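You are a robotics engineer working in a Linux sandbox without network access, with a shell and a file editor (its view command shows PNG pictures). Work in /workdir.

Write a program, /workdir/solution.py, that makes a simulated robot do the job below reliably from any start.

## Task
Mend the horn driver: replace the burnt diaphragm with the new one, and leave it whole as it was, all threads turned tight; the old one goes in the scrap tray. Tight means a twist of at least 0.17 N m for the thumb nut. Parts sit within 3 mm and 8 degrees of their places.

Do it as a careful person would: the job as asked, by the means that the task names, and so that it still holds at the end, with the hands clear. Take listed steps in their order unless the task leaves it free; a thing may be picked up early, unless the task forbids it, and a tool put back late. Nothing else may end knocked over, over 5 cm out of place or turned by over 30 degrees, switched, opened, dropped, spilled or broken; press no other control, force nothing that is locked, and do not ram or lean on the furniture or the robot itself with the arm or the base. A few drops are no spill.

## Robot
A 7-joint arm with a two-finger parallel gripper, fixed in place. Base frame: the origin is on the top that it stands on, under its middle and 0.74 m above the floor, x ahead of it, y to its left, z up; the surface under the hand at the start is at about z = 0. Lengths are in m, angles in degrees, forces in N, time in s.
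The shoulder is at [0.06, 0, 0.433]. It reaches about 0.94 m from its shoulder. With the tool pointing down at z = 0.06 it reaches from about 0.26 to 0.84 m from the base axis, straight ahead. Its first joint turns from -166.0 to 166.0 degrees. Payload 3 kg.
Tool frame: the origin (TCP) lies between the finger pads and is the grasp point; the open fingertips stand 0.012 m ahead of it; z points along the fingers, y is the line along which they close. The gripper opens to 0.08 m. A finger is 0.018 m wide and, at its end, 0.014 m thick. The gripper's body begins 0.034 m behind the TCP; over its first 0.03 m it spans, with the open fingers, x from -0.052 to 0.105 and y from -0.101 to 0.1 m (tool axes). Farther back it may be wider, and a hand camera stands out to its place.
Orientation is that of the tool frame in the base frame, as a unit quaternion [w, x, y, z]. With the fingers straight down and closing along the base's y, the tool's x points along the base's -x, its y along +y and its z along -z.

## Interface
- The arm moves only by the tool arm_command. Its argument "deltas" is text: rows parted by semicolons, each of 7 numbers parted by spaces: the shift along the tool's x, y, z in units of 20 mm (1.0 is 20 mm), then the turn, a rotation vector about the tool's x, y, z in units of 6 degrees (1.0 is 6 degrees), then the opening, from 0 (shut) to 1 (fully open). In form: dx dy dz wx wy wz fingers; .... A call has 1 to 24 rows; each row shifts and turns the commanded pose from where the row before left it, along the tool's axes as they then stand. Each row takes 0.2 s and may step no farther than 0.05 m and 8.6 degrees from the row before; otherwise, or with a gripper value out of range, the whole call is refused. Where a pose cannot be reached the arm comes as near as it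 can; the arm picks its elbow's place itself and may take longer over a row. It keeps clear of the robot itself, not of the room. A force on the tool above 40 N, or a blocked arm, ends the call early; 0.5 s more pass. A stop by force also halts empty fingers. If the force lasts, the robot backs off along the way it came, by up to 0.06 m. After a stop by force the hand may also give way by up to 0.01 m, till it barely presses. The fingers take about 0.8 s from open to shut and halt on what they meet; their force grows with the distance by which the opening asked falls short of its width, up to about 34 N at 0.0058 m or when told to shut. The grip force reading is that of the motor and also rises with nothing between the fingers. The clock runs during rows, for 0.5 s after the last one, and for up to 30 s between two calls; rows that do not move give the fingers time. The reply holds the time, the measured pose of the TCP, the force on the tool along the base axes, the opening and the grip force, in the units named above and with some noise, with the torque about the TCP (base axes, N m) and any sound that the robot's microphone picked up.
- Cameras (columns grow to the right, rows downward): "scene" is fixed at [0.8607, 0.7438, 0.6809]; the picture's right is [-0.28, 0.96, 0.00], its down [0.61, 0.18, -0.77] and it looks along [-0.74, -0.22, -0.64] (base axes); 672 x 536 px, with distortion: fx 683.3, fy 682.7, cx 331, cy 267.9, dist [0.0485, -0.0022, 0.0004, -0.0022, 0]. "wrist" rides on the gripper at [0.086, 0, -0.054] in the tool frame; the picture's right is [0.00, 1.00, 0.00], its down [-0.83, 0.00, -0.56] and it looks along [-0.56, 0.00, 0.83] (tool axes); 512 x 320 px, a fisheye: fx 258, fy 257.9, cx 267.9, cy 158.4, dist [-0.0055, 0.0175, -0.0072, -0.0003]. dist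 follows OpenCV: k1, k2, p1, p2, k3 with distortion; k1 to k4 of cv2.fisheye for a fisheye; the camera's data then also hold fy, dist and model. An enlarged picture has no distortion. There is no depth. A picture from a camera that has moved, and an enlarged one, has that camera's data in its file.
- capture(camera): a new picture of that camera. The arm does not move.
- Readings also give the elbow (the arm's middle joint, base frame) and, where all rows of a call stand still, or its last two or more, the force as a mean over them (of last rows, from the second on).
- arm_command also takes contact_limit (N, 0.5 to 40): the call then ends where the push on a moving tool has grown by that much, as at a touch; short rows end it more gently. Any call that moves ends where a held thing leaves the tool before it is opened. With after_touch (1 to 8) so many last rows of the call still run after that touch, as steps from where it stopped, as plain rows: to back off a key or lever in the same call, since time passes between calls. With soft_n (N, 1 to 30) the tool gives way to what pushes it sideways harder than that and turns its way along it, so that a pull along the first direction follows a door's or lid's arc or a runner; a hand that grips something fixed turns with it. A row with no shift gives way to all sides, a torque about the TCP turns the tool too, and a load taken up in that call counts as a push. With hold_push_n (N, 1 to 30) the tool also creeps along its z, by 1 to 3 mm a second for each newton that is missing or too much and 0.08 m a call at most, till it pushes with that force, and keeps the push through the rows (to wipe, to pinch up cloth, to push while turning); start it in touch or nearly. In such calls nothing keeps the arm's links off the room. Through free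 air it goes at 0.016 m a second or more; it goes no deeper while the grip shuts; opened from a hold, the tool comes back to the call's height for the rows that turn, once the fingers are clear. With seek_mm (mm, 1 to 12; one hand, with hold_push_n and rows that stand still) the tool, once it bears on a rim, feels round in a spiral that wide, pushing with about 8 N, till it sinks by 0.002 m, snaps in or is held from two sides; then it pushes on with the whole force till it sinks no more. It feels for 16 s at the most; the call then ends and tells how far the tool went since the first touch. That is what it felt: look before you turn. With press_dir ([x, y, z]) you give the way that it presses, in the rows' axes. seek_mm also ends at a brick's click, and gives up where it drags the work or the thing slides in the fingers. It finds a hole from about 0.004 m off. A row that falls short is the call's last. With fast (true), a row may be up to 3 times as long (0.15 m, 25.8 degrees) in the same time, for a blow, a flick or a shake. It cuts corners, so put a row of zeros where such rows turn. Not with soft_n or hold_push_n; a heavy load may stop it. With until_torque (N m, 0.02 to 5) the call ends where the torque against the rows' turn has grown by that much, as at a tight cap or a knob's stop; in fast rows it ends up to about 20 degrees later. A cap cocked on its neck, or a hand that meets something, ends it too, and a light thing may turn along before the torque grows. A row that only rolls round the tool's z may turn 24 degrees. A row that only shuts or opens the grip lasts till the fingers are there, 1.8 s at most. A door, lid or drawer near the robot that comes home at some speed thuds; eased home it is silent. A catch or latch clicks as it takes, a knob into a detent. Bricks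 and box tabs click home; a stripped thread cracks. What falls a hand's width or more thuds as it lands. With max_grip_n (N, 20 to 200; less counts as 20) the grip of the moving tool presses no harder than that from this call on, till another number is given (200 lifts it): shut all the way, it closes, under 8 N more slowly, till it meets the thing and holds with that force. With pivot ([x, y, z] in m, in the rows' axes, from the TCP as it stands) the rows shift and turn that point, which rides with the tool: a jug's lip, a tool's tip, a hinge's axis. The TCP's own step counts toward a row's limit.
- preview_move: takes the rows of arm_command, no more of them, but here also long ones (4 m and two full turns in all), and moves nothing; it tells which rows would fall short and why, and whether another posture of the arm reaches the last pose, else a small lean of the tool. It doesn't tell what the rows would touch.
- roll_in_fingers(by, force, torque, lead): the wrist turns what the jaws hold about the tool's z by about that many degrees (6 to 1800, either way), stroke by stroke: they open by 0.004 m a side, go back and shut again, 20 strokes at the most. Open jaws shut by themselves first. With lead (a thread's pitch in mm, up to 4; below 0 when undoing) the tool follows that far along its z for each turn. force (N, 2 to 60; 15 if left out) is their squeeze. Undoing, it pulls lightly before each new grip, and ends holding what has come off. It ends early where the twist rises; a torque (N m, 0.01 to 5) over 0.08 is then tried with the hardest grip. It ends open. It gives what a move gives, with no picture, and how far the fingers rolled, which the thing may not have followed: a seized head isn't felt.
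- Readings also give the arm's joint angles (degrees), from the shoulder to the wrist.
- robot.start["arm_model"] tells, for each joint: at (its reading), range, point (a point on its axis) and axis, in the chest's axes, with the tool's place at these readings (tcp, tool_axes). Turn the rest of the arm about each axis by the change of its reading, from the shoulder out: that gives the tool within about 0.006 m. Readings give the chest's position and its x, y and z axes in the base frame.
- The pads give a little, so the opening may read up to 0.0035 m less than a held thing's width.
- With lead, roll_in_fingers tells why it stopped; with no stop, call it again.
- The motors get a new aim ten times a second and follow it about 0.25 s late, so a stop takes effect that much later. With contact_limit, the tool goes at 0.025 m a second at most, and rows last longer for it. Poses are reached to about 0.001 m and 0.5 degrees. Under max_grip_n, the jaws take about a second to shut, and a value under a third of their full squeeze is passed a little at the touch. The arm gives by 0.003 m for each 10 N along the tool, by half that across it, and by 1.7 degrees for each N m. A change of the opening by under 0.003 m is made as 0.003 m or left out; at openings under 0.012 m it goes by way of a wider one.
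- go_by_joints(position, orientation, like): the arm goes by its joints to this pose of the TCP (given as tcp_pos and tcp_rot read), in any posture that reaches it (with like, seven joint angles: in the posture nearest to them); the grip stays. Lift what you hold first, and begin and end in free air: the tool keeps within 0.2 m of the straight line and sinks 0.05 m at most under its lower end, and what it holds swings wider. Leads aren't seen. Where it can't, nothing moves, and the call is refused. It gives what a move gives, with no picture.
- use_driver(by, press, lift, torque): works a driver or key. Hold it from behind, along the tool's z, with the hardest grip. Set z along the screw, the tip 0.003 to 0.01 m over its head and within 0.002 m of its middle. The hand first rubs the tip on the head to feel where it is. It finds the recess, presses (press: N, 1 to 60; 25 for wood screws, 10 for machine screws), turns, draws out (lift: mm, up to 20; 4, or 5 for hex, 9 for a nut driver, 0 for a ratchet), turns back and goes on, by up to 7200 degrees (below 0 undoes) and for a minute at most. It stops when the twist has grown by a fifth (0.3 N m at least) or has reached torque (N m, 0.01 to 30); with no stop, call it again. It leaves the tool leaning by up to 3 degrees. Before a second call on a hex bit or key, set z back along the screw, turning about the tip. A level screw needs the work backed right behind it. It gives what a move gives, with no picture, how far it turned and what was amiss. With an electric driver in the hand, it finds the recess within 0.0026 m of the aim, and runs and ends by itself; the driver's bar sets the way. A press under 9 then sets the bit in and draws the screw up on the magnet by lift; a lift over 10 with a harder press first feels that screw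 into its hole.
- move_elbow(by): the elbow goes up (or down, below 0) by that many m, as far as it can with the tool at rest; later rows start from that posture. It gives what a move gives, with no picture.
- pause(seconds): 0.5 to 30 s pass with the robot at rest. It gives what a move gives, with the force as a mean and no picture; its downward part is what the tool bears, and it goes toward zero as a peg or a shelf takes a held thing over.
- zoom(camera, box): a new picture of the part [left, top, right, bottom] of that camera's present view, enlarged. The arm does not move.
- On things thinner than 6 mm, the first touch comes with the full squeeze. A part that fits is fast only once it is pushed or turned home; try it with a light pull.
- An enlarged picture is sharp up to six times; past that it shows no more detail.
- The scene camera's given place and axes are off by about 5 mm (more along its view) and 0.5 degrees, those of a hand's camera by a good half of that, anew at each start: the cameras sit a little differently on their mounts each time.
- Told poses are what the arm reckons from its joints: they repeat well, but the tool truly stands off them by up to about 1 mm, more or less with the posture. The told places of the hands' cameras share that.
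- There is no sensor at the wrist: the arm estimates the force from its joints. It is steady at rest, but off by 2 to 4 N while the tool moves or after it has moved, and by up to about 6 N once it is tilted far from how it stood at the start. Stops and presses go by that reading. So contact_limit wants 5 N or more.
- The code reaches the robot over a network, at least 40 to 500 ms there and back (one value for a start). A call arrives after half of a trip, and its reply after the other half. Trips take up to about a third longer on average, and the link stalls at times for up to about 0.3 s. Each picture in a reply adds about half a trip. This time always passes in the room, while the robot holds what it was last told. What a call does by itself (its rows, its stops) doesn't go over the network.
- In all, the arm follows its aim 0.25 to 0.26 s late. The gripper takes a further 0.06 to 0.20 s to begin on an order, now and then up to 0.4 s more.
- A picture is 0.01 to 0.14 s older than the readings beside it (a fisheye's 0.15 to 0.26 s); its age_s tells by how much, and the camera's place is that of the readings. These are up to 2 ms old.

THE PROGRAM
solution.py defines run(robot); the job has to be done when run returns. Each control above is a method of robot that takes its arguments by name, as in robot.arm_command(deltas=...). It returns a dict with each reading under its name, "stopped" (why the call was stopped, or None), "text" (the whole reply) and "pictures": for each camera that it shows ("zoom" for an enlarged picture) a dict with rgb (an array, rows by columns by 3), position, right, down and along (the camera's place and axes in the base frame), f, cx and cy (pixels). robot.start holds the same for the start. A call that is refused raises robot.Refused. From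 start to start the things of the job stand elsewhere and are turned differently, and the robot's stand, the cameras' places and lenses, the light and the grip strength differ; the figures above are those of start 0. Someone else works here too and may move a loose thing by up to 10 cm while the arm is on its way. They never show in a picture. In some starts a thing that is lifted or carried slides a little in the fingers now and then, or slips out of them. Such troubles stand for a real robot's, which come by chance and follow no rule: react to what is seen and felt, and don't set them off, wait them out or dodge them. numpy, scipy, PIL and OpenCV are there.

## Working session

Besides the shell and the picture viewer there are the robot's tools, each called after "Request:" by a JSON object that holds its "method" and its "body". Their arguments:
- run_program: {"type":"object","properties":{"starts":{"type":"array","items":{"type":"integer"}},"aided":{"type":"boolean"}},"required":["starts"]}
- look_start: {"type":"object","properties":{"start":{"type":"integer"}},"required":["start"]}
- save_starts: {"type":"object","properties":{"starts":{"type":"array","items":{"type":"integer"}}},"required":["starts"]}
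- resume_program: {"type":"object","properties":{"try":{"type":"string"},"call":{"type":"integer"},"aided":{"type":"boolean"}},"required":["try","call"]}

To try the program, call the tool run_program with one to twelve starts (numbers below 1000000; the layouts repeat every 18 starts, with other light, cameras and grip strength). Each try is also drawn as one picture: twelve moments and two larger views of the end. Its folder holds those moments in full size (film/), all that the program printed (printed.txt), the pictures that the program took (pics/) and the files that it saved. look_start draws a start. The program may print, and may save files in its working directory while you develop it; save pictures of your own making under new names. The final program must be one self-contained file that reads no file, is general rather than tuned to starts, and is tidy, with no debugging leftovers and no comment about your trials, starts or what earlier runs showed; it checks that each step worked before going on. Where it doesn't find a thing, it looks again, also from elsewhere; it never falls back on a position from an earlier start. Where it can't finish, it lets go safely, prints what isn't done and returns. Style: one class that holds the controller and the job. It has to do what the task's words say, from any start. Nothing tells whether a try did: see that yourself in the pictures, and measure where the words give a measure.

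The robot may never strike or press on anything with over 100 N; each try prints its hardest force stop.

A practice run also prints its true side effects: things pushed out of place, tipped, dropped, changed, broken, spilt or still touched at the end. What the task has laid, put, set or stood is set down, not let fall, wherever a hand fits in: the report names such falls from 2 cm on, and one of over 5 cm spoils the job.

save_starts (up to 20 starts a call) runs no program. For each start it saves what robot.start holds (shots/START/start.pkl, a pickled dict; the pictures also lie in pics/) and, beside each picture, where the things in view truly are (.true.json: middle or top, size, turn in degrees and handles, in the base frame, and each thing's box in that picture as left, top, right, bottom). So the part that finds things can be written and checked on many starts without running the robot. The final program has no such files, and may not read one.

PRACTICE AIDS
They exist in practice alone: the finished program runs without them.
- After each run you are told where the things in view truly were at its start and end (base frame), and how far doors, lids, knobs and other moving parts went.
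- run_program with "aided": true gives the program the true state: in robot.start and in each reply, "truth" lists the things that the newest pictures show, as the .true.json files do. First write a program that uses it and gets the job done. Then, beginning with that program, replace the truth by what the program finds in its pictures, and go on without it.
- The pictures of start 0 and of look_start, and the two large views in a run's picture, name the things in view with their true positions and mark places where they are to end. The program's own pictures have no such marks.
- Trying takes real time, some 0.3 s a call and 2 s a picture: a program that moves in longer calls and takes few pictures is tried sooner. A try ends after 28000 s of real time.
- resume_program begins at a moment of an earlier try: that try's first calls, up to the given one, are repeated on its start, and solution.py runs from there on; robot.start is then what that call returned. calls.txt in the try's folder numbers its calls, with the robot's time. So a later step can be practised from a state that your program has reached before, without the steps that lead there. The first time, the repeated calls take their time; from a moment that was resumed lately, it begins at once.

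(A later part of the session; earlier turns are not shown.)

```bash
cd /workdir && cat src/b_motion.py src/c_fit.py
```

```text
class HornDriverJob:
    """Drives the arm, reads the pictures and carries out the repair.

    A step raises LookupError when a part is not where it was taken to be; the step is then
    begun anew with a fresh look. RuntimeError means that the job cannot go on.
    """

    def __init__(self, robot):
        self.robot = robot
        self.held = None                # the name of the part in the fingers
        self.in_hand = None             # its centre and axes in the tool frame
        self.read(robot.start)
        self.aim, self.grip = self.pose.copy(), 1.0
        lens = robot.start['pictures']['wrist']
        axes = tool_axes(self.pose)
        self.lens = dict(lens, eye=axes.T @ (lens['position'] - self.pose[:3]),
                         axes=np.array([lens['right'], lens['down'], lens['along']]) @ axes)
        self.mount_shift, self.mount_turn = np.zeros(3), np.eye(3)
        self.scene_shift = np.zeros(3)
        self.balance = {}
        self.table_views = []
        self.driver = None              # the magnet's centre and axes
        self.pins = 0.0                 # the pins' direction from the magnet's x
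        self.tray = None                # its centre and turn
        self.fitted = {*NUTS, 'cover', 'burnt'}
        self.places = {}                # each part's centre and axes when it was last seen
        self.bodies = {'stand': [prism(np.array([-0.03, 0.035]), 0, [0.18] * 4, 0.11)]}

    # ---------------------------------------------------------------- moving

    def read(self, reply):
        """Keeps a reply's readings."""
        w, x, y, z = reply['tcp_rot']
        axes = Rotation.from_quat([x, y, z, w]).as_matrix()
        point = np.array(reply['tcp_pos'])
        lean = lean_of(-axes[:, 2])
        turn = angle_of(leaning(lean).T @ -axes[:, 0])
        by_joint = bearing(point) - reply['joint angles'][6]
        self.pose = pose_of(point, by_joint + wrap(turn - by_joint), lean)
        self.opening = reply['opening']
        self.reply = reply

    @staticmethod
    def row(start, end, grip):
        axes = tool_axes(start)
        shift = axes.T @ (end[:3] - start[:3])
        turn = Rotation.from_matrix(axes.T @ tool_axes(end)).as_rotvec(degrees=True)
        return ' '.join('%.5f' % value for value in (*(shift / 0.02), *(turn / 6), grip))

    def send(self, poses, grips, **limits):
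        """Runs through the poses; returns why the arm stopped early, or None."""
        for first in range(0, len(poses), 24):
            rows = []
            for pose, grip in zip(poses[first:first + 24], grips[first:first + 24]):
                rows.append(self.row(self.aim, pose, grip))
                self.aim, self.grip = pose.copy(), grip
            self.read(self.robot.arm_command(deltas=';'.join(rows), **limits))
            stopped = self.reply['stopped']
            if stopped:
                self.aim = self.pose.copy()
            if self.held and self.opening < 0.004:
                name = self.let_go()
                raise LookupError(f'the {name} slipped out of the fingers')
            if stopped:
                return stopped
        return None

    def move(self, goal, step=0.03, rest=0, **limits):
        poses = list(between(self.aim, goal, step)) + [goal] * rest
        return self.send(poses, [self.grip] * len(poses), **limits)

    def set_opening(self, width):
        self.send([self.aim] * 2, [width / FULL_OPENING] * 2)

    def clearance(self, pose, balls, ignore=None):
        """The least gap between the arm, whose hand these balls cover, and the known things."""
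        wrist = wrist_of(pose)
        forearm = wrist + np.outer(np.arange(0, 0.3, 0.05), unit(SHOULDER + 0.15 * UP - wrist))
        points = np.vstack([pose[:3] + balls[:, :3] @ tool_axes(pose).T, forearm])
        radii = np.concatenate([balls[:, 3], np.full(len(forearm), 0.07)])
        fingers = np.concatenate([balls[:, 2] > -0.02, np.zeros(len(forearm), bool)])
        gaps = [(points[:, 2] * np.where(fingers, 8, 1)).min()]
        gaps += [(gap_to(body, points) - radii).min()
                 for name, bodies in self.bodies.items() if name != ignore for body in bodies]
        return min(gaps)

    @staticmethod
    def within_reach(pose):
        wrist = wrist_of(pose)
        return (np.linalg.norm(wrist - SHOULDER) < 0.705
                and (wrist - SHOULDER) @ heading(bearing(pose[:3])) > 0.135
                and TURN_RANGE[0] <= pose[3] - bearing(pose[:3]) <= TURN_RANGE[1]
                and np.linalg.norm(pose[4:]) <= 50)

    def arm_reaches(self, pose):
        """Asks the robot whether it gets to a pose from above."""
        way = [self.aim, *np.linspace(raised(self.aim, 0.03), raised(pose, 0.05), 6), pose]
        rows = ';'.join(self.row(a, b, self.grip) for a, b in zip(way, way[1:]))
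        verdict = str(self.robot.preview_move(deltas=rows).get('would fall short'))
        return not any(f'row {number}' in verdict for number in (len(way) - 2, len(way) - 1))

    def choose(self, options, width, ignore=None):
        """The best of (cost, pose) that the arm reaches; a narrow gap counts heavily against one."""
        balls = hand_points(width)
        queue = [(cost, index, False) for index, (cost, _) in enumerate(options)]
        heapq.heapify(queue)
        asked = 0
        while queue and asked < 25:
            cost, index, rated = heapq.heappop(queue)
            pose = options[index][1]
            if rated:
                asked += 1
                if self.arm_reaches(pose):
                    return pose
            elif self.within_reach(pose):
                gap = self.clearance(pose, balls, ignore)
                if gap > 0.001:
                    heapq.heappush(queue, (cost + 50 * max(1 - gap / 0.015, 0) ** 2, index, True))
        return None

    def travel(self, goal):
        """Goes to a pose in free air by the lowest way that clears everything."""
        start, balls = self.aim.copy(), hand_points(max(self.opening, self.grip * FULL_OPENING))
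        if self.held:
            centre, axes = self.in_hand
            load = centre + rim_points(PARTS[kind_of(self.held)]['shape']) @ axes.T
            balls = np.vstack([balls, np.column_stack([load, np.zeros(len(load))])])
        needed = min(0.012, min(self.clearance(end, balls) for end in (start, goal)) - 0.002)
        for height in np.arange(max(start[2], goal[2]), 0.42, 0.02):
            lifted = pose_of(at_height(start, height), start[3], start[4:])
            over = pose_of(at_height(goal, height), goal[3], goal[4:])
            turned_first = pose_of(lifted[:3], goal[3], start[4:])
            turned_last = pose_of(over[:3], start[3], goal[4:])
            for detour in ([], [turned_first], [turned_last]):
                corners = [start, lifted, *detour, over, goal]
                legs = [(a, b) for a, b in zip(corners, corners[1:]) if not np.allclose(a, b)]
                way = [pose for a, b in legs for pose in between(a, b, 0.03)] + [goal] * 2
                turns = [pose[3] - bearing(pose[:3]) for pose in way]
                if max(turns) > TURN_RANGE[1] + 15 or min(turns) < TURN_RANGE[0] - 15:
                    continue
                if all(self.clearance(pose, balls) >= needed for pose in way):
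                    stopped = self.send(way, [self.grip] * len(way))
                    if stopped:
                        self.move(backed(self.aim, 0.03))
                        raise LookupError('the arm was stopped on its way: ' + stopped)
                    return
        raise LookupError('there is no free way for the arm')

    def settle(self, goal, within=0.0003):
        """Corrects the aim until the measured pose lies on the goal."""
        for _ in range(4):
            miss = goal - self.pose
            if apart(goal, self.pose) < within and np.abs(miss[3:]).max() < 0.35:
                return
            self.move(self.aim + miss * 0.8, rest=1)

    # ---------------------------------------------------------------- pictures

    def view(self, picture, camera):
        """A picture with its colours balanced and its camera's place corrected."""
        image = picture['rgb'].astype(np.float32) / 255
        if camera not in self.balance:
            top = image.max(2)
            grey = image[(top - image.min(2) < 0.27 * top) & (top > 0.18) & (top < 0.75)]
            self.balance[camera] = np.median(grey / grey.mean(1, keepdims=True), 0), np.median(grey)
        gains, level = self.balance[camera]
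        image /= gains
        view = dict(picture, image=image, level=level, hsv=cv2.cvtColor(image, cv2.COLOR_RGB2HSV),
                    tool=tool_axes(self.pose) if camera == 'wrist' else None)
        self.place_camera(view)
        return view

    def place_camera(self, view):
        tool = view['tool']
        view['eye'] = np.array(view['position'])
        view['axes'] = np.array([view['right'], view['down'], view['along']])
        if tool is None:
            view['eye'] += self.scene_shift
        else:
            view['eye'] += tool @ self.mount_shift
            view['axes'] = view['axes'] @ (tool @ self.mount_turn @ tool.T).T

    def wide(self, camera):
        return self.view(self.robot.capture(camera=camera)['pictures'][camera], camera)

    def close_up(self, centre, radius):
        """An enlarged picture from the hand's camera of a ball in space."""
        local = tool_axes(self.pose).T @ (centre - self.pose[:3])
        ways = unit(lattice([-1, 0, 1], [-1, 0, 1], [-1, 0, 1])[:, :3])
        pixels = project(self.lens, local + radius * ways)
        size = self.lens['rgb'].shape[1::-1]
        box = np.clip([pixels.min(0), pixels.max(0)], 0, size).round().astype(int)
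        if (box[1] - box[0]).min() < 16:
            raise LookupError("the place is out of the hand camera's sight")
        reply = self.robot.zoom(camera='wrist', box=box.ravel().tolist())
        return self.view(reply['pictures']['zoom'], 'wrist')

    def patches(self, view, name, floor=0.0, around=SHOULDER, half=1.0):
        """Things that look like this one in a wide picture, likeliest first: (score, centre, turn)."""
        colour, z, area = LOOKS[kind_of(name)]
        others = ['leaflet', *(nut for nut in NUTS if name in NUTS and nut != name)]
        if floor == 0 and name in (*NUTS, 'burnt', 'new'):
            others.append('magnet')
        screens = [body for other in others for body in self.bodies.get(other, [])]
        step = 0.0025 if half > 0.5 else 0.0015
        grid = level_grid(around, half, step, floor + z)
        table = sample(view, mask_of(view, 'table'), grid, np.nan)
        mask = (sample(view, mask_of(view, colour), grid) > 0.5).astype(np.uint8)
        mask = cv2.morphologyEx(mask, cv2.MORPH_CLOSE, np.ones((3, 3), np.uint8))
        found = []
        for outline in cv2.findContours(mask, cv2.RETR_EXTERNAL, cv2.CHAIN_APPROX_SIMPLE)[0]:
            size = cv2.contourArea(cv2.convexHull(outline)) * step ** 2 / area
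            if not 0.3 < size < 2.5:
                continue
            middle, sides, turn = cv2.minAreaRect(outline)
            centre = grid[0, 0] + step * np.array([*middle, 0])
            sight = np.linspace(view['eye'], centre, 400)
            if any(gap_to(body, sight).min() < -0.003 for body in screens):
                continue
            ring = middle + heading(np.arange(0, 360, 10))[:, :2] * (max(sides) / 2 + 0.025 / step)
            about = cv2.remap(table, ring[None].astype(np.float32), None, cv2.INTER_NEAREST)
            on_table = np.nansum(about) / max(np.isfinite(about).sum(), 18)
            score = min(size, 1 / size) ** 0.5 * min(sides) / max(sides) * (0.1 + 0.9 * on_table)
            found.append((score, centre, turn + 90 * (sides[1] > sides[0])))
        return sorted(found, key=lambda patch: -patch[0])

    def find_leaflet(self, views, near):
        """Fits the outline of the standing leaflet's printed face, which is turned toward near."""
        half_width, half_depth, height = LEAFLET
        papers = [cv2.GaussianBlur(mask_of(view, 'paper'), (0, 0), 1.5) for view in views]

        def frame(margin):
            across, rise = np.linspace(-half_width, half_width, 14), np.linspace(0.05, 0.95, 7)
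            y = np.r_[across, across, [half_width + margin] * 7, [-half_width - margin] * 7]
            up = np.r_[[-margin / height] * 14, [1 + margin / height] * 14, rise, rise]
            return np.stack([half_depth * (up - 1), y, height * up], -1)

        def best(origin, turns, depths, shifts, margin):
            marks, weights = np.vstack([frame(-margin), frame(margin)]), np.repeat([2, 1, 1], 14) / 56
            offsets, results = lattice(depths, shifts, [0])[:, :3], []
            for turn in turns:
                centres = at_height(origin, 0) + offsets @ about_z(turn).T
                score = -0.01 * np.linalg.norm(offsets, axis=1)
                for view, paper in zip(views, papers):
                    seen = sample(view, paper, centres[:, None] + marks @ about_z(turn).T, np.nan)
                    score += np.nan_to_num(seen[:, :42] - seen[:, 42:], nan=0.2) @ weights / len(views)
                results.append((score.max(), centres[score.argmax()], turn))
            return max(results, key=lambda result: result[0])

        _, centre, turn = best(near, np.arange(0, 360, 4), np.arange(0.14, 0.5, 0.01),
                               np.arange(-0.25, 0.25, 0.015), 0.012)
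        score, centre, turn = best(centre, turn + np.arange(-4, 4.1), np.arange(-0.016, 0.017, 0.002),
                                   np.arange(-0.024, 0.025, 0.004), 0.006)
        if score > 0.3:
            self.bodies['leaflet'] = [tent(centre, turn)]

    # ---------------------------------------------------------------- fitting shapes

    def fit(self, shape, place, views, freedom, reaches, colour=False, frame=np.eye(3), calibrate=False):
        """Moves a shape until its edges lie on those of the pictures.

        freedom tells how far it may shift along and turn about the axes of frame (m, radians).
        With colour, the borders of its coloured pieces are used; with calibrate, the hand camera's
        mount is corrected too. Returns the place and the share of edges that were found there.
        """
        centre, axes = place
        spread = np.r_[freedom, np.repeat([0.002, 0.004], 3) * calibrate]
        moved = np.zeros(12)
        for reach in reaches:
            slopes, offsets, weights = [], [], []
            for view in views:
                points, across, pieces, borders = outlines(shape, axes.T @ (view['eye'] - centre))
                points, across, image = centre + points @ axes.T, across @ axes.T, view['image']
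                if colour:
                    tint = next(piece[5] for piece in shape if piece[5])
                    use = borders & np.array([piece[5] == tint for piece in shape])[pieces]
                    points, across, image = points[use], across[use], mask_of(view, tint)
< truncated lines 280-291 >
...4 * weights / (1 + ((offsets / reach - slopes @ step) / tolerance) ** 2) ** 2
                step = np.linalg.solve(slopes.T @ (slopes * trust[:, None]) + np.eye(12),
                                       slopes.T @ (trust * offsets / reach) - moved)
            moved += step
            step *= spread
            centre, axes = centre + frame @ step[:3], spin(frame @ step[3:6]) @ axes
            if calibrate:
                self.mount_shift += step[6:9]
                self.mount_turn = spin(step[9:]) @ self.mount_turn
                for view in views:
                    self.place_camera(view)
        return (centre, axes), np.mean((weights > 0.15) & (np.abs(offsets) < 0.6 * reach))

    @staticmethod
    def contrast(shape, place, views):
        """How well the edges of a shape's off-centre pieces show at this place."""
        centre, axes = place
        marks = np.array([bool(piece[0] or piece[1]) for piece in shape])
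        steps = []
        for view in views:
            points, across, pieces, _ = outlines(shape, axes.T @ (view['eye'] - centre))
            pairs = points[:, None] + np.array([[-0.0008], [0.0008]]) * across[:, None]
            seen = sample(view, view['image'], centre + pairs @ axes.T, np.nan)[marks[pieces]]
            steps += list(np.linalg.norm(seen[:, 0] - seen[:, 1], axis=1) / (seen.max((1, 2)) + 0.1))
        return np.mean(np.minimum(np.nan_to_num(steps), 0.4)) if steps else 0.0

    def turned_to_fit(self, shape, place, views, turns):
        """The turn about its own axis, of those given, at which a shape's marks show best."""
        centre, axes = place
        return max(turns, key=lambda turn: self.contrast(shape, (centre, axes @ about_z(turn)), views))

    def fit_loose(self, kind, views, centre, turn):
        """The place of a part that lies near this centre in any attitude."""
        shape, period = PARTS[kind]['shape'], PARTS[kind]['period']
        leans = [UPRIGHT] + [heading(way)[:2] * (75 if kind == 'nut' else 22) for way in range(0, 360, 40)]
        leans += [(180, 0)] * (kind == 'nut')
        freedom, tries = [0.01, 0.01, 0.01, 0.3, 0.3, 0.3], []
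        for lean in leans:
            place = centre, leaning(lean) @ about_z(turn)
            if kind == 'nut':
                place = centre + 0.007 * place[1][:, 2], place[1]
            place, _ = self.fit(round_pieces(shape), place, views, freedom, COARSE, colour=True)
            tries.append(self.fit(round_pieces(shape), place, views, freedom, MEDIUM + FINE))
        (centre, axes), support = max(tries, key=lambda result: result[1])
        axes = leaning(lean_of(axes[:, 2])) @ about_z(turn)
        if period:
            turns = np.arange(-period / 2, period / 2, 1.0)
            axes = axes @ about_z(self.turned_to_fit(shape, (centre, axes), views, turns))
            return self.fit(shape, (centre, axes), views, freedom, FINE)
        return (centre, axes), support

    def driver_shape(self):
        """What shows of the driver with the parts that are on it now."""
        if 'cover' in self.fitted:
            shape = shifted(round_pieces(PARTS['cover']['shape']), 0, 0, PARTS['cover']['seat'])
            floor = shape[0][3]
        else:
            floor = MAGNET_TOP
            shape = [(0, 0, floor, floor, 0.0605, None)]
            for kind in self.fitted:
                shape += shifted(round_pieces(PARTS[kind]['shape']), 0, 0, PARTS[kind]['seat'])
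            if not self.fitted:
                shape += [(0, 0, floor, floor, 0.013, 'red'), (0, 0, floor, floor, 0.016, None)]
                shape += self.pin_shape(self.pins)
        for nut, (x, y) in zip(NUTS, STUDS):
            if nut in self.fitted:
                head = [(*piece[:5], None) for piece in PARTS['nut']['shape'][1:]]
                shape += shifted(head, x, y, PARTS['nut']['seat'])
            else:
                shape += [(x, y, floor, STUD_TOP - 0.0008, 0.003, None),
                          (x, y, STUD_TOP, STUD_TOP, 0.0022, None)]
        return shape

    @staticmethod
    def pin_shape(turn):
        return [(*(side * PIN_RADIUS * heading(turn)[:2]), MAGNET_TOP, MAGNET_TOP + 0.007, 0.0015, None)
                for side in (-1, 1)]

    def fit_driver(self, views, near=None, calibrate=False):
        """Fits the driver from its last place, or afresh near a point; tells whether it fits."""
        shape, place = self.driver_shape(), self.driver
        sliding, turning = [0.01, 0.01, 0, 0, 0, 0], [0.005, 0.005, 0, 0, 0, 0.05]
        if near is not None:
            place = at_height(near, 0), np.eye(3) if place is None else place[1]
            place, _ = self.fit(shape, place, views, sliding, COARSE, colour=True, calibrate=calibrate)
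        place, _ = self.fit(round_pieces(shape), place, views, sliding, MEDIUM, calibrate=calibrate)
        turns = np.arange(-4, 4.1, 0.5) if near is None else np.arange(-60, 60, 0.7)
        place = place[0], place[1] @ about_z(self.turned_to_fit(shape, place, views, turns))
        if not self.fitted:
            self.pins = max((0, 60, 120), key=lambda turn: self.contrast(self.pin_shape(turn), place, views))
            shape = self.driver_shape()
        place, support = self.fit(shape, place, views, turning, FINE, calibrate=calibrate)
        if support < 0.35:
            return False
        self.driver = centre, axes = place
        self.bodies['magnet'] = [post(centre, 0.063, MAGNET_TOP)] + [
            post(centre + axes @ [x, y, 0], 0.004, STUD_TOP) for x, y in STUDS]
        for name in self.fitted:
            self.note(name, self.seat_of(name))
        return True

    def seat_of(self, name):
        """A part's centre and axes when it is home on the driver."""
        centre, axes = self.driver
        x, y = STUDS[NUTS.index(name)] if name in NUTS else (0, 0)
        turn = self.pins if name in ('new', 'burnt') else 0
        return centre + axes @ [x, y, PARTS[kind_of(name)]['seat']], axes @ about_z(turn)

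    def note(self, name, place):
        self.places[name] = place
        self.bodies[name] = bodies_of(PARTS[kind_of(name)]['shape'], *place)

    # ---------------------------------------------------------------- finding things

    def hover(self, point, height, turn=None, unlike=None):
        """Brings the hand over a point to look at it: at about this turn, or far from that one."""
        way, options = bearing(point), []
        for offset in np.arange(TURN_RANGE[0] + 5, TURN_RANGE[1], 15):
            if unlike is None:
                cost = 0.03 * abs(way + offset - (self.aim[3] if turn is None else turn))
            else:
                cost = 0.1 * abs(abs(way + offset - unlike) - 120)
            for lean in (0, 10, 20, -10, -20, -30):
                for extra in (0, 0.03, 0.07):
                    pose = pose_of(point, way + offset, heading(way - 90)[:2] * lean)
                    options.append((cost + 0.5 * abs(lean) + 150 * extra, backed(pose, height + extra)))
        pose = self.choose(options, FULL_OPENING)
        if pose is not None:
            self.travel(pose)
        return pose is not None

    def sightings(self, name, last, floor=0.0):
        """Places at which to look for a thing: where it was, then wherever a wider look shows it."""
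        if last is not None:
            yield last
        middle = 0.0 if self.driver is None else bearing(self.driver[0])
        outlooks = [None] + [at_height(last, 0.0)] * (last is not None) + [
            at_height(SHOULDER, 0.0) + 0.5 * heading(middle + turn) for turn in (0, -35, 35, -70, 70)]
        for outlook in outlooks:
            if outlook is not None and not self.hover(outlook, 0.33, bearing(outlook)):
                continue
            for camera in ('scene',) if outlook is None else ('wrist', 'scene'):
                for score, centre, _ in self.patches(self.wide(camera), name, floor)[:2]:
                    if score > 0.15 or floor > 0 and score > 0.05:
                        yield centre

    def see_cork(self, view, around):
        for score, centre, turn in self.patches(view, 'cork', 0, around, 0.25)[:1]:
            if score > 0.55:
                self.bodies['cork'] = [prism(centre, turn, [0.041] * 4, 0.010), post(centre, 0.024, 0.018)]

    def see_tray(self, view, least):
        """Notes the tray if it shows well enough in this picture."""
        half_length, half_width, height, floor = TRAY
        for score, centre, turn in self.patches(view, 'tray')[:1]:
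            if score > least:
                self.tray = at_height(centre, floor), turn
                self.bodies['tray'] = [
                    prism(centre + (out - 0.002) * heading(turn + side), turn + side, [0.004, span] * 2, height)
                    for side, out, span in zip((0, 90, 180, 270), [half_length, half_width] * 2,
                                               [half_width, half_length] * 2)]
                return True
        return False

    def see_driver(self, turn=None):
        """Looks at the driver from above and notes its exact place."""
        self.hover(at_height(self.driver[0], 0.06), 0.08, turn)
        if self.fit_driver([self.close_up(at_height(self.driver[0], 0.06), 0.068)]):
            return
        top = next((kind for kind in ('cover', 'new', 'burnt') if kind in self.fitted), 'pole')
        for near in self.sightings(top, self.driver[0], MAGNET_TOP):
            if self.hover(at_height(near, 0.06), 0.12):
                for _, centre, _ in self.patches(self.wide('wrist'), top, MAGNET_TOP, near, 0.2)[:1]:
                    self.hover(at_height(centre, 0.06), 0.08, turn)
                    if self.fit_driver([self.close_up(at_height(centre, 0.06), 0.075)], centre):
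                        return
        raise LookupError('the driver is not to be seen')

    def locate(self, name):
        """Finds a loose part, measures it from two sides and notes its place."""
        kind = kind_of(name)
        last, axes = self.places.get(name, (None, np.eye(3)))
        radius = np.linalg.norm(rim_points(PARTS[kind]['shape']), axis=1).max() + 0.012
        on_driver = PARTS['cover']['seat'] - 0.008 if 'cover' in self.fitted else MAGNET_TOP
        for near in self.sightings(name, last):
            over_driver = apart(near, self.driver[0]) < 0.09
            if not self.hover(at_height(near, 0.06 if over_driver else 0.015), 0.1):
                continue
            view = self.wide('wrist')
            self.see_cork(view, near)
            found = self.patches(view, name, 0, near, 0.2)
            found += [(score + 0.5, centre, turn) for score, centre, turn in
                      self.patches(view, name, on_driver, near, 0.2) if apart(centre, self.driver[0]) < 0.065]
            for _, centre, _ in sorted(found, key=lambda patch: 2 * apart(patch[1], near) - patch[0])[:2]:
                if apart(centre, near) > 0.02 and not self.hover(centre, 0.1):
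                    continue
                near, views = centre, [self.close_up(centre, radius)]
                self.hover(centre, 0.1, unlike=self.aim[3])
                views.append(self.close_up(centre, radius))
                place, support = self.fit_loose(kind, views, centre, angle_of(axes[:, 0]))
                if support > 0.4:
                    if kind == 'new':
                        self.see_cork(self.wide('wrist'), centre)
                    self.note(name, place)
                    return
        raise LookupError(f'the {name} is not to be seen')

    def measure_held(self):
        """Measures how the part sits in the fingers, between which it can only slide and swivel."""
        part, tool = PARTS[kind_of(self.held)], tool_axes(self.pose)
        shape, place = part['shape'], self.held_place(self.pose)
        views = [self.close_up(place[0], np.linalg.norm(rim_points(shape), axis=1).max() + 0.006)]
        freedom = [0.003, 0.0004, 0.003, 0.006, 0.1, 0.006]
        place, _ = self.fit(round_pieces(shape), place, views, freedom, COARSE[2:], True, tool)
        place, _ = self.fit(round_pieces(shape), place, views, freedom, MEDIUM + FINE[1:], frame=tool)
        if part['period']:
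            turn = self.turned_to_fit(shape, place, views, np.arange(-15, 15, 0.5))
            place, freedom[5] = (place[0], place[1] @ about_z(turn)), 0.03
        (centre, axes), support = self.fit(shape, place, views, freedom, FINE, frame=tool)
        if support < 0.25:
            raise LookupError(f'the {self.held} does not show well in the fingers')
        self.in_hand = tool.T @ (centre - self.pose[:3]), tool.T @ axes

    def held_place(self, pose):
        tool = tool_axes(pose)
        return pose[:3] + tool @ self.in_hand[0], tool @ self.in_hand[1]

    def survey(self):
        """Finds the driver and what stands round it, and corrects the hand camera on the driver."""
        scene = self.view(self.robot.start['pictures']['scene'], 'scene')
        self.wide('wrist')
        guesses = [centre for _, centre, _ in self.patches(scene, 'cover', MAGNET_TOP)]
        self.move(pose_of(at_height(self.aim, max(self.aim[2], 0.33)), self.aim[3]))
        for near in self.sightings('cover', guesses[0] if guesses else None, MAGNET_TOP):
            if not self.hover(at_height(near, 0), 0.33, bearing(near)):
                continue
            del self.balance['wrist']
            above = self.wide('wrist')
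            found = [centre for score, centre, _ in self.patches(above, 'cover', MAGNET_TOP, near, 0.2)
                     if score > 0.35]
            if found:
                break
        else:
            raise LookupError('the driver is not to be seen')
        centre, scene = found[0], self.wide('scene')
        for _, seen, _ in self.patches(scene, 'cover', MAGNET_TOP)[:1]:
            if apart(seen, centre) < 0.04:
                self.scene_shift += centre - seen
                self.place_camera(scene)
        self.find_leaflet([scene], centre)
        self.bodies['magnet'] = [post(centre, 0.07, 0.09)]

        views, self.table_views = [], [scene, above]
        for turn, height, aside in ((0, 0.17, 0.035), (-70, 0.135, 0), (10, 0.12, 0), (90, 0.14, -0.03),
                                    (170, 0.12, 0), (170, 0.16, 0.03)):
            turn += bearing(centre)
            self.travel(pose_of(at_height(centre, height) + aside * heading(turn + 90), turn))
            views.append(self.close_up(at_height(centre, 0.066), 0.072))
            if height > 0.13:
                self.table_views.append(self.wide('wrist'))
        if not self.fit_driver(views, centre, calibrate=True):
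            raise LookupError('the driver does not show well')
        for view in self.table_views:
            self.place_camera(view)
        self.find_leaflet(self.table_views, centre)
        self.see_cork(scene, centre - 0 * UP)
        self.see_tray(scene, 0.4)
        for score, seen, _ in self.patches(scene, 'new')[:1]:
            if score > 0.15:
                self.note('new', (seen, np.eye(3)))
```

```bash
cd /workdir && cat src/d_job.py src/z_dev.py
```

```text
    # ---------------------------------------------------------------- handling parts

    def plan_grasp(self, name):
        """The best pose at which to close the fingers round a part."""
        kind = kind_of(name)
        part, (centre, axes), options = PARTS[kind], self.places[name], []
        pitches = [0] if name in self.fitted else np.arange(-180, 180, 7.5)
        for turn in np.arange(0, 360, 5):
            awkward = 0
            if kind == 'cover':
                awkward = 2 * abs(wrap(turn + 90, 120))     # one hole is to face the camera
            elif kind == 'new':
                off = abs(wrap(turn - 90, 60))              # the fingers are to pass between the studs
                awkward = 0.1 * off if off <= 10 else 15
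            for pitch in pitches:
                tool = axes @ about_z(turn) @ FINGERS_DOWN @ spin([0, np.radians(pitch), 0])
                if tool[2, 2] > -0.6:
                    continue
                for shallower in (0, 0.002, 0.004):
                    pose = pose_with(centre - (part['depth'] + shallower) * tool[:, 2], tool)
                    cost = (awkward + 0.8 * abs(pitch) + 0.3 * np.linalg.norm(pose[4:]) + 2000 * shallower
                            + 0.01 * abs(pose[3] - self.aim[3]))
                    options.append((cost, pose))
        pose = self.choose(options, part['width'] + 0.01, ignore=name)
        if pose is None:
            raise LookupError(f'the hand does not get at the {name}')
        return pose

    def pick(self, name):
        """Takes a part from the driver, or from wherever it lies, and lifts it."""
        part = PARTS[kind_of(name)]
        if name in self.fitted:
            self.see_driver()
        else:
            self.locate(name)
        grasp, place = self.plan_grasp(name), self.places[name]
        self.set_opening(part['width'] + 0.01)
        self.travel(backed(grasp, 0.045))
        shape = round_pieces(part['shape'])
        view = self.close_up(place[0], np.linalg.norm(rim_points(shape), axis=1).max() + 0.006)
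        (centre, _), support = self.fit(shape, place, [view], [0.003, 0.003, 0, 0, 0, 0], MEDIUM + FINE)
        if support < 0.3 or apart(centre, place[0]) > 0.002:
            raise LookupError(f'the {name} is no longer where it was')
        self.settle(backed(grasp, 0.02), 0.0005)
        if self.move(backed(self.aim, -0.02), 0.003, contact_limit=7):
            raise LookupError(f'the fingers met something beside the {name}')
        self.set_opening(0)
        if abs(self.opening - part['width'] + 0.001) > 0.003:
            raise LookupError(f'the fingers did not close on the {name}')
        self.take(name, place)
        if self.move(raised(self.aim, 0.02), 0.002, contact_limit=12):
            self.let_go()
            raise LookupError(f'the {name} does not come free')
        self.fitted.discard(name)
        self.move(raised(self.aim, 0.008), rest=2)
        self.measure_held()

    def take(self, name, place):
        """Notes that the fingers hold the part that is at this place."""
        tool = tool_axes(self.pose)
        self.held, self.in_hand = name, (tool.T @ (place[0] - self.pose[:3]) * [1, 0, 1], tool.T @ place[1])
        del self.bodies[name]

    def let_go(self):
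        """Notes that the part is no longer held, and where it was last."""
        name, self.held = self.held, None
        self.note(name, self.held_place(self.pose))
        return name

    def release(self):
        width = PARTS[kind_of(self.let_go())]['width']
        self.set_opening(width + 0.01)
        self.move(backed(self.aim, 0.045), 0.01, rest=2)

    def lower(self, goal, entry=0.0):
        """Lowers the held part until it touches; tells how far above the goal that was."""
        start = raised(goal, entry + 0.004)
        self.travel(raised(start, 0.012))
        if not self.move(start, 0.004, rest=1, contact_limit=8):
            self.settle(start)
            self.move(raised(self.aim, -entry - 0.0075), 0.001, contact_limit=6)
        return self.pose[2] - goal[2]

    def free_spots(self, name):
        """Points of bare table near the driver with room for a part and for the hand, best first."""
        radius = PARTS[kind_of(name)]['shape'][name in NUTS][4]
        spots = np.vstack([self.driver[0] + out * heading(np.arange(0, 360, 8))
                           for out in np.arange(0.13, 0.3, 0.015)])
        rings = spots[:, None] + np.vstack([share * (radius + 0.03) * heading(np.arange(0, 360, 30))
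                                            for share in (0.1, 0.55, 1.0)])
        bare = np.max([sample(view, mask_of(view, 'table'), rings) for view in self.table_views], 0).mean(1)
        costs = apart(spots, self.driver[0]) + np.maximum(0.97 - bare, 0) * 3
        costs += 5 * np.maximum(np.abs(apart(spots, SHOULDER) - 0.52) - 0.17, 0)
        for other, bodies in self.bodies.items():
            wanted = {'magnet': 0.075, 'leaflet': 0.16, 'stand': 0.13, 'new': 0.1}.get(other, 0.05)
            if other != name and other not in self.fitted:
                gaps = np.min([gap_to(body, spots) for body in bodies], 0) - radius
                costs += 5 * np.maximum(wanted - gaps, 0) + 10 * (gaps < 0.015)
        return spots[np.argsort(costs)[:1]]

    def plan_set_down(self, points, width):
        """The pose that stands the held part on one of these points, as upright as the arm can."""
        centre, axes = self.in_hand
        rims, options = centre + rim_points(PARTS[kind_of(self.held)]['shape']) @ axes.T, []
        own_lean = lean_of(FINGERS_DOWN @ axes[:, 2])
        leans = [UPRIGHT] + [heading(way)[:2] * lean for lean in range(8, 50, 8) for way in range(0, 360, 30)]
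        for turn in bearing(points[0]) + np.arange(TURN_RANGE[0] + 5, TURN_RANGE[1], 10):
            for lean in [-about_z(turn)[:2, :2] @ own_lean, *leans]:
                tool = tool_axes(pose_of(points[0], turn, lean))
                cost = tilt_of(tool @ axes) + 0.02 * abs(turn - self.aim[3])
                over = at_height(-tool @ centre, -(rims @ tool[2]).min())
                options += [(cost + 200 * apart(point, points[0]), pose_of(point + over, turn, lean))
                            for point in points]
        pose = self.choose(options, width)
        if pose is None:
            raise LookupError(f'there is no way to set the {self.held} down')
        return pose

    def park(self):
        """Stands the held part on a free spot of the table."""
        name = self.held
        goal = self.plan_set_down(self.free_spots(name), PARTS[kind_of(name)]['width'] + 0.01)
        if self.lower(goal) > 0.005:
            self.bodies[f'obstacle {len(self.bodies)}'] = [post(goal, 0.03, self.pose[2] - goal[2])]
            raise LookupError(f'the {name} met something on its way down')
        self.release()

    def shows_at(self, name, place):
        """Whether a part stands at this place, under the hand; notes it exactly if so."""
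        shape = PARTS[kind_of(name)]['shape']
        views = [self.close_up(place[0], np.linalg.norm(rim_points(shape), axis=1).max() + 0.008)]
        place, _ = self.fit(round_pieces(shape), place, views, [0.003, 0.003, 0, 0, 0, 0], MEDIUM)
        place, support = self.fit(shape, place, views, [0.003, 0.003, 0, 0, 0, 0.03], FINE)
        if support > 0.4:
            self.note(name, place)
        return support > 0.4

    def plan_seating(self, name):
        """The pose that brings the held part home on the driver, or None if this hold won't do."""
        part, (centre, axes), (target, seat) = PARTS[kind_of(name)], self.in_hand, self.seat_of(name)
        foot, askew = part['shape'][0][2] * UP, tilt_of(FINGERS_DOWN @ axes)
        if askew > (5 if name in NUTS else 12):
            return None
        if name in NUTS:
            target = target + THREAD_LENGTH * UP
            tools = [about_z(bearing(target) + STROKE[1]) @ FINGERS_DOWN]
        else:
            tools = [seat @ about_z(turn) @ axes.T for turn in range(0, 360, part['period'])]
        options = []
        for index, tool in enumerate(tools):
            if askew < 1.5:
                tool = about_z(pose_with(target, tool)[3]) @ FINGERS_DOWN
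            pose = pose_with(target + foot - tool @ (centre + axes @ foot), tool)
            options.append((5 * (index > 0) * (name == 'cover') + 0.01 * abs(pose[3] - self.aim[3]), pose))
        return self.choose(options, part['width'] + 0.004)

    def seat(self, name):
        """Fetches a part and lowers it onto its pins or studs; it is still held afterwards."""
        entry = PARTS[kind_of(name)]['entry']
        for _ in range(4):
            if name == 'cover':
                self.see_driver()
            self.pick(name)
            goal = self.plan_seating(name)
            if goal is not None:
                break
            self.park()
        else:
            raise LookupError(f'no hold on the {name} suits its seat')
        for nudge in (0, 0, *(0.0007 * heading(np.array([0, 180, 90, 270])))):
            if name == 'cover':
                self.travel(raised(goal, entry + 0.016))
            else:
                self.see_driver(goal[3])
            self.measure_held()
            goal = self.plan_seating(name)
            if goal is None:
                break
            goal[:3] += nudge
            above = self.lower(goal, entry)
            if abs(above) < 0.002:
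                return
            self.move(raised(goal, entry + 0.016), 0.005)
        raise LookupError(f'the {name} does not go home')

    # ---------------------------------------------------------------- threads

    def reach_nut(self, name, turn):
        """Brings the open fingers round a nut on its stud; returns the stud's point for the TCP."""
        self.set_opening(NUT_OPENING)
        self.see_driver(bearing(self.driver[0]) + turn)
        point = at_height(self.seat_of(name)[0], NUT_GRIP_HEIGHT)
        start = pose_of(point + 0.025 * UP, bearing(point) + turn)
        self.travel(start)
        self.settle(start, 0.0005)
        if self.move(raised(self.aim, -0.025), 0.003, contact_limit=7):
            raise LookupError(f'the fingers met something beside the {name}')
        return self.aim[:3].copy()

    def stroke(self, point, start, end, pull, regrip=True):
        """Takes a new hold of a nut at one turn and rolls to another, pulling or pressing lightly."""
        def roll(at, first, last):
            count = int(np.ceil(abs(last - first) / 24.001))
            return [pose_of(at, turn, self.aim[4:]) for turn in np.linspace(first, last, count + 1)[1:]]

        start, end = bearing(point) + start, bearing(point) + end
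        rest = pose_of(point, self.aim[3], self.aim[4:])
        back = [rest, *roll(point, self.aim[3], start)] if regrip else []
        hold = pose_of(point, start, self.aim[4:])
        forth = [hold, raised(hold, pull), *roll(point + pull * UP, start, end)]
        grips = [self.grip] + [NUT_OPENING / FULL_OPENING] * len(back) + [0] * len(forth)
        stopped = self.send([rest, *back, *forth], grips)
        if stopped or abs(self.opening - PARTS['nut']['width'] + 0.001) > 0.003:
            raise LookupError('the fingers lost the nut' + (f': {stopped}' if stopped else ''))

    def unscrew(self, name):
        """Undoes a nut and lifts it off its stud."""
        point = self.reach_nut(name, STROKE[0])
        for count in range(18):
            self.stroke(point, *STROKE, 0.0025)
            if self.aim[2] - self.pose[2] < 0.001 or count >= 10:
                self.take(name, (self.pose[:3] - 0.0005 * UP, np.eye(3)))
                self.fitted.discard(name)
                if not self.move(raised(self.aim, 0.008), 0.001, contact_limit=6):
                    self.move(raised(self.aim, 0.025), 0.01, rest=2)
                    return self.measure_held()
                self.let_go()
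                self.fitted.add(name)
        raise LookupError(f'the {name} does not come off')

    def leave_nut(self):
        self.set_opening(NUT_OPENING)
        self.move(raised(self.aim, 0.03), 0.01)

    # ---------------------------------------------------------------- the steps

    def put_aside(self, name):
        """Takes a nut or the cover off the driver and stands it on the table."""
        for _ in range(4):
            if name in NUTS and name in self.fitted:
                self.unscrew(name)
            else:
                self.pick(name)
            self.park()
            centre, axes = self.places[name]
            upright = about_z(angle_of(axes[:, 0]))
            if self.shows_at(name, (at_height(centre, -PARTS[kind_of(name)]['shape'][0][2]), upright)):
                return
        raise LookupError(f'the {name} does not stay upright')

    def find_tray(self):
        for near in self.sightings('tray', None if self.tray is None else self.tray[0]):
            if self.hover(at_height(near, 0.02), 0.13) and self.see_tray(self.wide('wrist'), 0.35):
                return
        raise LookupError('the scrap tray is not to be seen')

    def scrap_burnt(self):
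        """Sets the burnt diaphragm down in the scrap tray."""
        self.find_tray()
        self.pick('burnt')
        for _ in range(3):
            centre, turn = self.tray
            offsets = lattice([0, -0.01, 0.01, -0.02, 0.02], [0, -0.01, 0.01], [0])[:, :3]
            goal = self.plan_set_down(centre + offsets @ about_z(turn).T, PARTS['burnt']['width'] + 0.01)
            self.travel(raised(goal, 0.06))
            if not self.see_tray(self.wide('scene'), 0.5) or apart(self.tray[0], centre) < 0.02:
                break
        if self.lower(goal) > 0.005:
            raise LookupError('the burnt diaphragm met something on its way into the tray')
        self.release()
        self.locate('burnt')
        inside = np.abs(about_z(self.tray[1]).T @ (self.places['burnt'][0] - self.tray[0]))
        if (inside > [TRAY[0] - 0.015, TRAY[1] - 0.015, 0.02]).any():
            raise LookupError('the burnt diaphragm is not in the tray')

    def put_on(self, name):
        """Puts the new diaphragm or the cover on the driver."""
        self.seat(name)
        self.release()
        self.fitted.add(name)
        self.hover(at_height(self.driver[0], 0.06), 0.08)
        if not self.fit_driver([self.close_up(at_height(self.driver[0], 0.06), 0.068)]):
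            self.fitted.discard(name)
            raise LookupError(f'the {name} does not sit right')

    def start_nut(self, name):
        """Sets a nut on its stud and runs it down."""
        if name in self.fitted:
            point = self.reach_nut(name, STROKE[1])
        else:
            self.seat(name)
            self.let_go()
            self.fitted.add(name)
            self.stroke(self.aim[:3].copy(), STROKE[1], STROKE[0], -0.001, regrip=False)
            point = at_height(self.seat_of(name)[0], NUT_GRIP_HEIGHT)
        for count in range(8):
            self.stroke(point, STROKE[1], STROKE[0], -0.001 if count < 2 else 0)
        self.move(raised(self.aim, 0.0025), rest=1)
        taken = self.aim[2] - self.pose[2] > 0.0012
        self.move(raised(self.aim, -0.0025))
        self.leave_nut()
        if not taken:
            self.fitted.discard(name)
            raise LookupError(f'the thread of the {name} has not taken')

    def tighten(self, name):
        """Turns a nut until the wrist feels the twist that makes it tight."""
        point = self.reach_nut(name, STROKE[1])
        for _ in range(3):
            self.stroke(point, STROKE[1], STROKE[0], 0)
        for _ in range(4):
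            self.set_opening(NUT_OPENING)
            self.move(pose_of(point + 0.0005 * UP, self.aim[3]))
            self.read(self.robot.roll_in_fingers(by=400, force=20, torque=TIGHT, lead=1.0))
            self.aim = self.pose.copy()
            if 'torque' in str(self.reply['stopped']):
                return self.leave_nut()
        raise LookupError(f'the {name} does not get tight')

    def recover(self):
        """Frees the hand: what it holds is stood on the table, and it draws back."""
        self.aim = self.pose.copy()
        if self.held:
            self.move(raised(self.aim, 0.03), 0.01)
            self.park()
        else:
            self.set_opening(min(self.opening + 0.008, FULL_OPENING))
            self.move(backed(self.aim, 0.045 * (self.aim[2] < 0.12)), 0.01)

    def attempt(self, step, *arguments):
        """Carries out a step, beginning it anew after a mishap."""
        for count in range(6):
            try:
                if count:
                    self.recover()
                return step(*arguments)
            except (LookupError, self.robot.Refused) as trouble:
                print(f'{trouble}; trying again')
        raise RuntimeError('it failed again and again')

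    def withdraw(self):
        """Lets go safely and lifts the hand clear."""
        self.attempt(self.recover)
        self.move(pose_of(at_height(self.aim, max(self.aim[2], 0.22)), self.aim[3]))

    def run(self):
        steps = [('find the driver', self.survey)]
        steps += [(f'take off the {name}', self.put_aside, name) for name in (*NUTS, 'cover')]
        steps += [('put the burnt diaphragm in the scrap tray', self.scrap_burnt),
                  ('fit the new diaphragm', self.put_on, 'new'), ('fit the cover', self.put_on, 'cover')]
        steps += [(f'screw on the {name}', self.start_nut, name) for name in NUTS]
        steps += [(f'tighten the {name}', self.tighten, name) for name in NUTS]
        try:
            while steps:
                self.attempt(*steps[0][1:])
                steps.pop(0)
            print('The driver is mended.')
        except RuntimeError as trouble:
            print(f'Stopped, as {trouble}. Not done: ' + ', '.join(step[0] for step in steps))
        self.withdraw()


import pickle, time, traceback, functools
np.set_printoptions(suppress=True, linewidth=200, precision=2)
_out = []
_print = print
def print(*a):
    line = ' '.join(str(x) for x in a); _out.append(line); open('log.txt', 'a').write(line + '\n')
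class Proxy:
    def __init__(s, r): s.r = r; s.n = 0; s.truth = r.start.get('truth', []); s.start = r.start; s.Refused = r.Refused; s.t = 0; s.file = None
    def __getattr__(s, k):
        def f(**kw):
            s.n += 1; rep = getattr(s.r, k)(**kw)
            if rep.get('truth'): s.truth = rep['truth']
            s.t = rep.get('time_s', s.t)
            if rep.get('stopped'): print('   !', s.n, k, str(rep['stopped'])[:70], 'F', rep.get('force'))
            if k == 'preview_move' and str(rep.get('would fall short')) not in ('None', 'none', 'no'): print('   preview', str(rep.get('would fall short'))[:130])
            if k == 'roll_in_fingers': print('   rolled', rep.get('fingers rolled'))
            return rep
        return f
TN = {'cover': 'driver cover', 'new': 'new diaphragm', 'burnt': 'burnt diaphragm', 'nut': 'thumb nut', 'magnet': 'driver magnet'}
class Dev(HornDriverJob):
    saved = []
    def tr(s, kind, c):
        T = [t for t in s.robot.truth if t['name'] == TN[kind]]
        if not T: return ''
        t = min(T, key=lambda t: np.linalg.norm(np.array(t['centre']) - c))
        return 'true %s yaw %s tilt %s' % ((np.array(t['centre']) * 1000).round(), t['yaw'], t['tilt'])
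    def view(s, picture, camera):
        v = super().view(picture, camera); v['n'] = s.robot.n; return v
    def strip(s, views): return [{k: x for k, x in v.items() if not (isinstance(x, np.ndarray) and x.size > 100)} for v in views]
    def fit(s, shape, place, views, *a, **k):
        r = super().fit(shape, place, views, *a, **k); s.sup = r[1]; s.lastfit = (shape, r[0], s.strip(views), s.balance['wrist']); return r
    def keep(s, tag, extra=None):
        s.saved.append((tag, s.robot.n, *s.lastfit, s.sup, extra)); pickle.dump(s.saved, open('fits.pkl', 'wb'))
    def say(s, *a): print('[%d %ds]' % (s.robot.n, s.robot.t), *a)
    def pl(s, p): return '%s yaw %.1f tilt %.1f' % ((p[0] * 1000).round(1), angle_of(p[1][:, 0]), tilt_of(p[1]))
    def fit_driver(s, views, near=None, calibrate=False):
        ok = super().fit_driver(views, near, calibrate); p = s.lastfit[1]; s.keep('driver', (set(s.fitted), s.pins))
        s.say('driver', s.pl(p), 'sup %.2f' % s.sup, 'pins', s.pins, s.tr('magnet', p[0]))
        if calibrate: print('   mount', s.mount_shift * 1000, Rotation.from_matrix(s.mount_turn).as_rotvec(degrees=True))
        return ok
    def fit_loose(s, kind, views, centre, turn):
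        p, sup = super().fit_loose(kind, views, centre, turn); s.sup = sup; s.lastfit = (PARTS[kind]['shape'], p, *s.lastfit[2:]); s.keep('loose ' + kind, (centre, turn))
        s.say('loose', kind, s.pl(p), 'sup %.2f' % sup, s.tr(kind, p[0])); return p, sup
    def measure_held(s):
        before = s.held_place(s.pose)
        try: super().measure_held()
        finally:
            if s.held:
                s.keep('held ' + kind_of(s.held), (before, s.pose.copy())); c, A = s.in_hand; B = FINGERS_DOWN @ A
                s.say('held', s.held, (c * 1000).round(1), 'lean', lean_of(B[:, 2]).round(1), 'yaw %.1f' % angle_of(B[:, 0]), 'sup %.2f' % s.sup, 'open', s.opening)
    def shows_at(s, name, place):
        r = super().shows_at(name, place); s.keep('shows ' + kind_of(name)); s.say('shows', name, s.pl(s.lastfit[1]), 'sup %.2f' % s.sup, s.tr(kind_of(name), place[0])); return r
    def rel(s, p): return '%s turn-az %.0f lean %s' % ((p[:3] * 1000).round(1), p[3] - bearing(p[:3]), p[4:].round(1))
    def plan_grasp(s, name):
        p = super().plan_grasp(name); s.say('grasp', name, s.rel(p), 'gap %.1f' % (1000 * s.clearance(p, hand_points(PARTS[kind_of(name)]['width'] + 0.01), name))); return p
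    def take(s, name, place):
        super().take(name, place); s.say('take', name, 'precheck %.2f' % s.sup, 'open', s.opening, 'grip', s.reply['grip_force'], 'F', s.reply['force'])
    def lower(s, goal, entry=0.0):
        r = super().lower(goal, entry); s.say('lower', s.held, s.rel(goal), 'above %.1f' % (r * 1000), 'miss', ((s.pose - goal)[[0, 1, 3]] * [1000, 1000, 1]).round(1)); return r
    def stroke(s, *a, **k):
        super().stroke(*a, **k); open('log.txt', 'a').write('(%.1f %.0f %.2f)' % ((s.aim[2] - s.pose[2]) * 1000, s.reply['force'][2], s.reply['wrist_torque'][2]))
    def attempt(s, step, *a):
        state = {k: v for k, v in s.__dict__.items() if k not in ('robot', 'lastfit', 'reply', 'lens', 'table_views')}
        state['table_views'] = s.strip(s.table_views); pickle.dump(state, open('state_%d.pkl' % s.robot.n, 'wb'))
        s.say('== step', step.__name__, *a); return super().attempt(step, *a)
    def see_tray(s, view, least):
        r = super().see_tray(view, least); s.say('tray', r, s.tray and ((s.tray[0] * 1000).round(), round(s.tray[1]))); return r

def run(robot):
    job = Dev(Proxy(robot))
    try: job.run()
    except Exception: print(traceback.format_exc())
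    _print('\n'.join(l[:150] for l in _out if 'again' in l or 'mended' in l or 'Stopped' in l or 'Trace' in l)[-900:])
```

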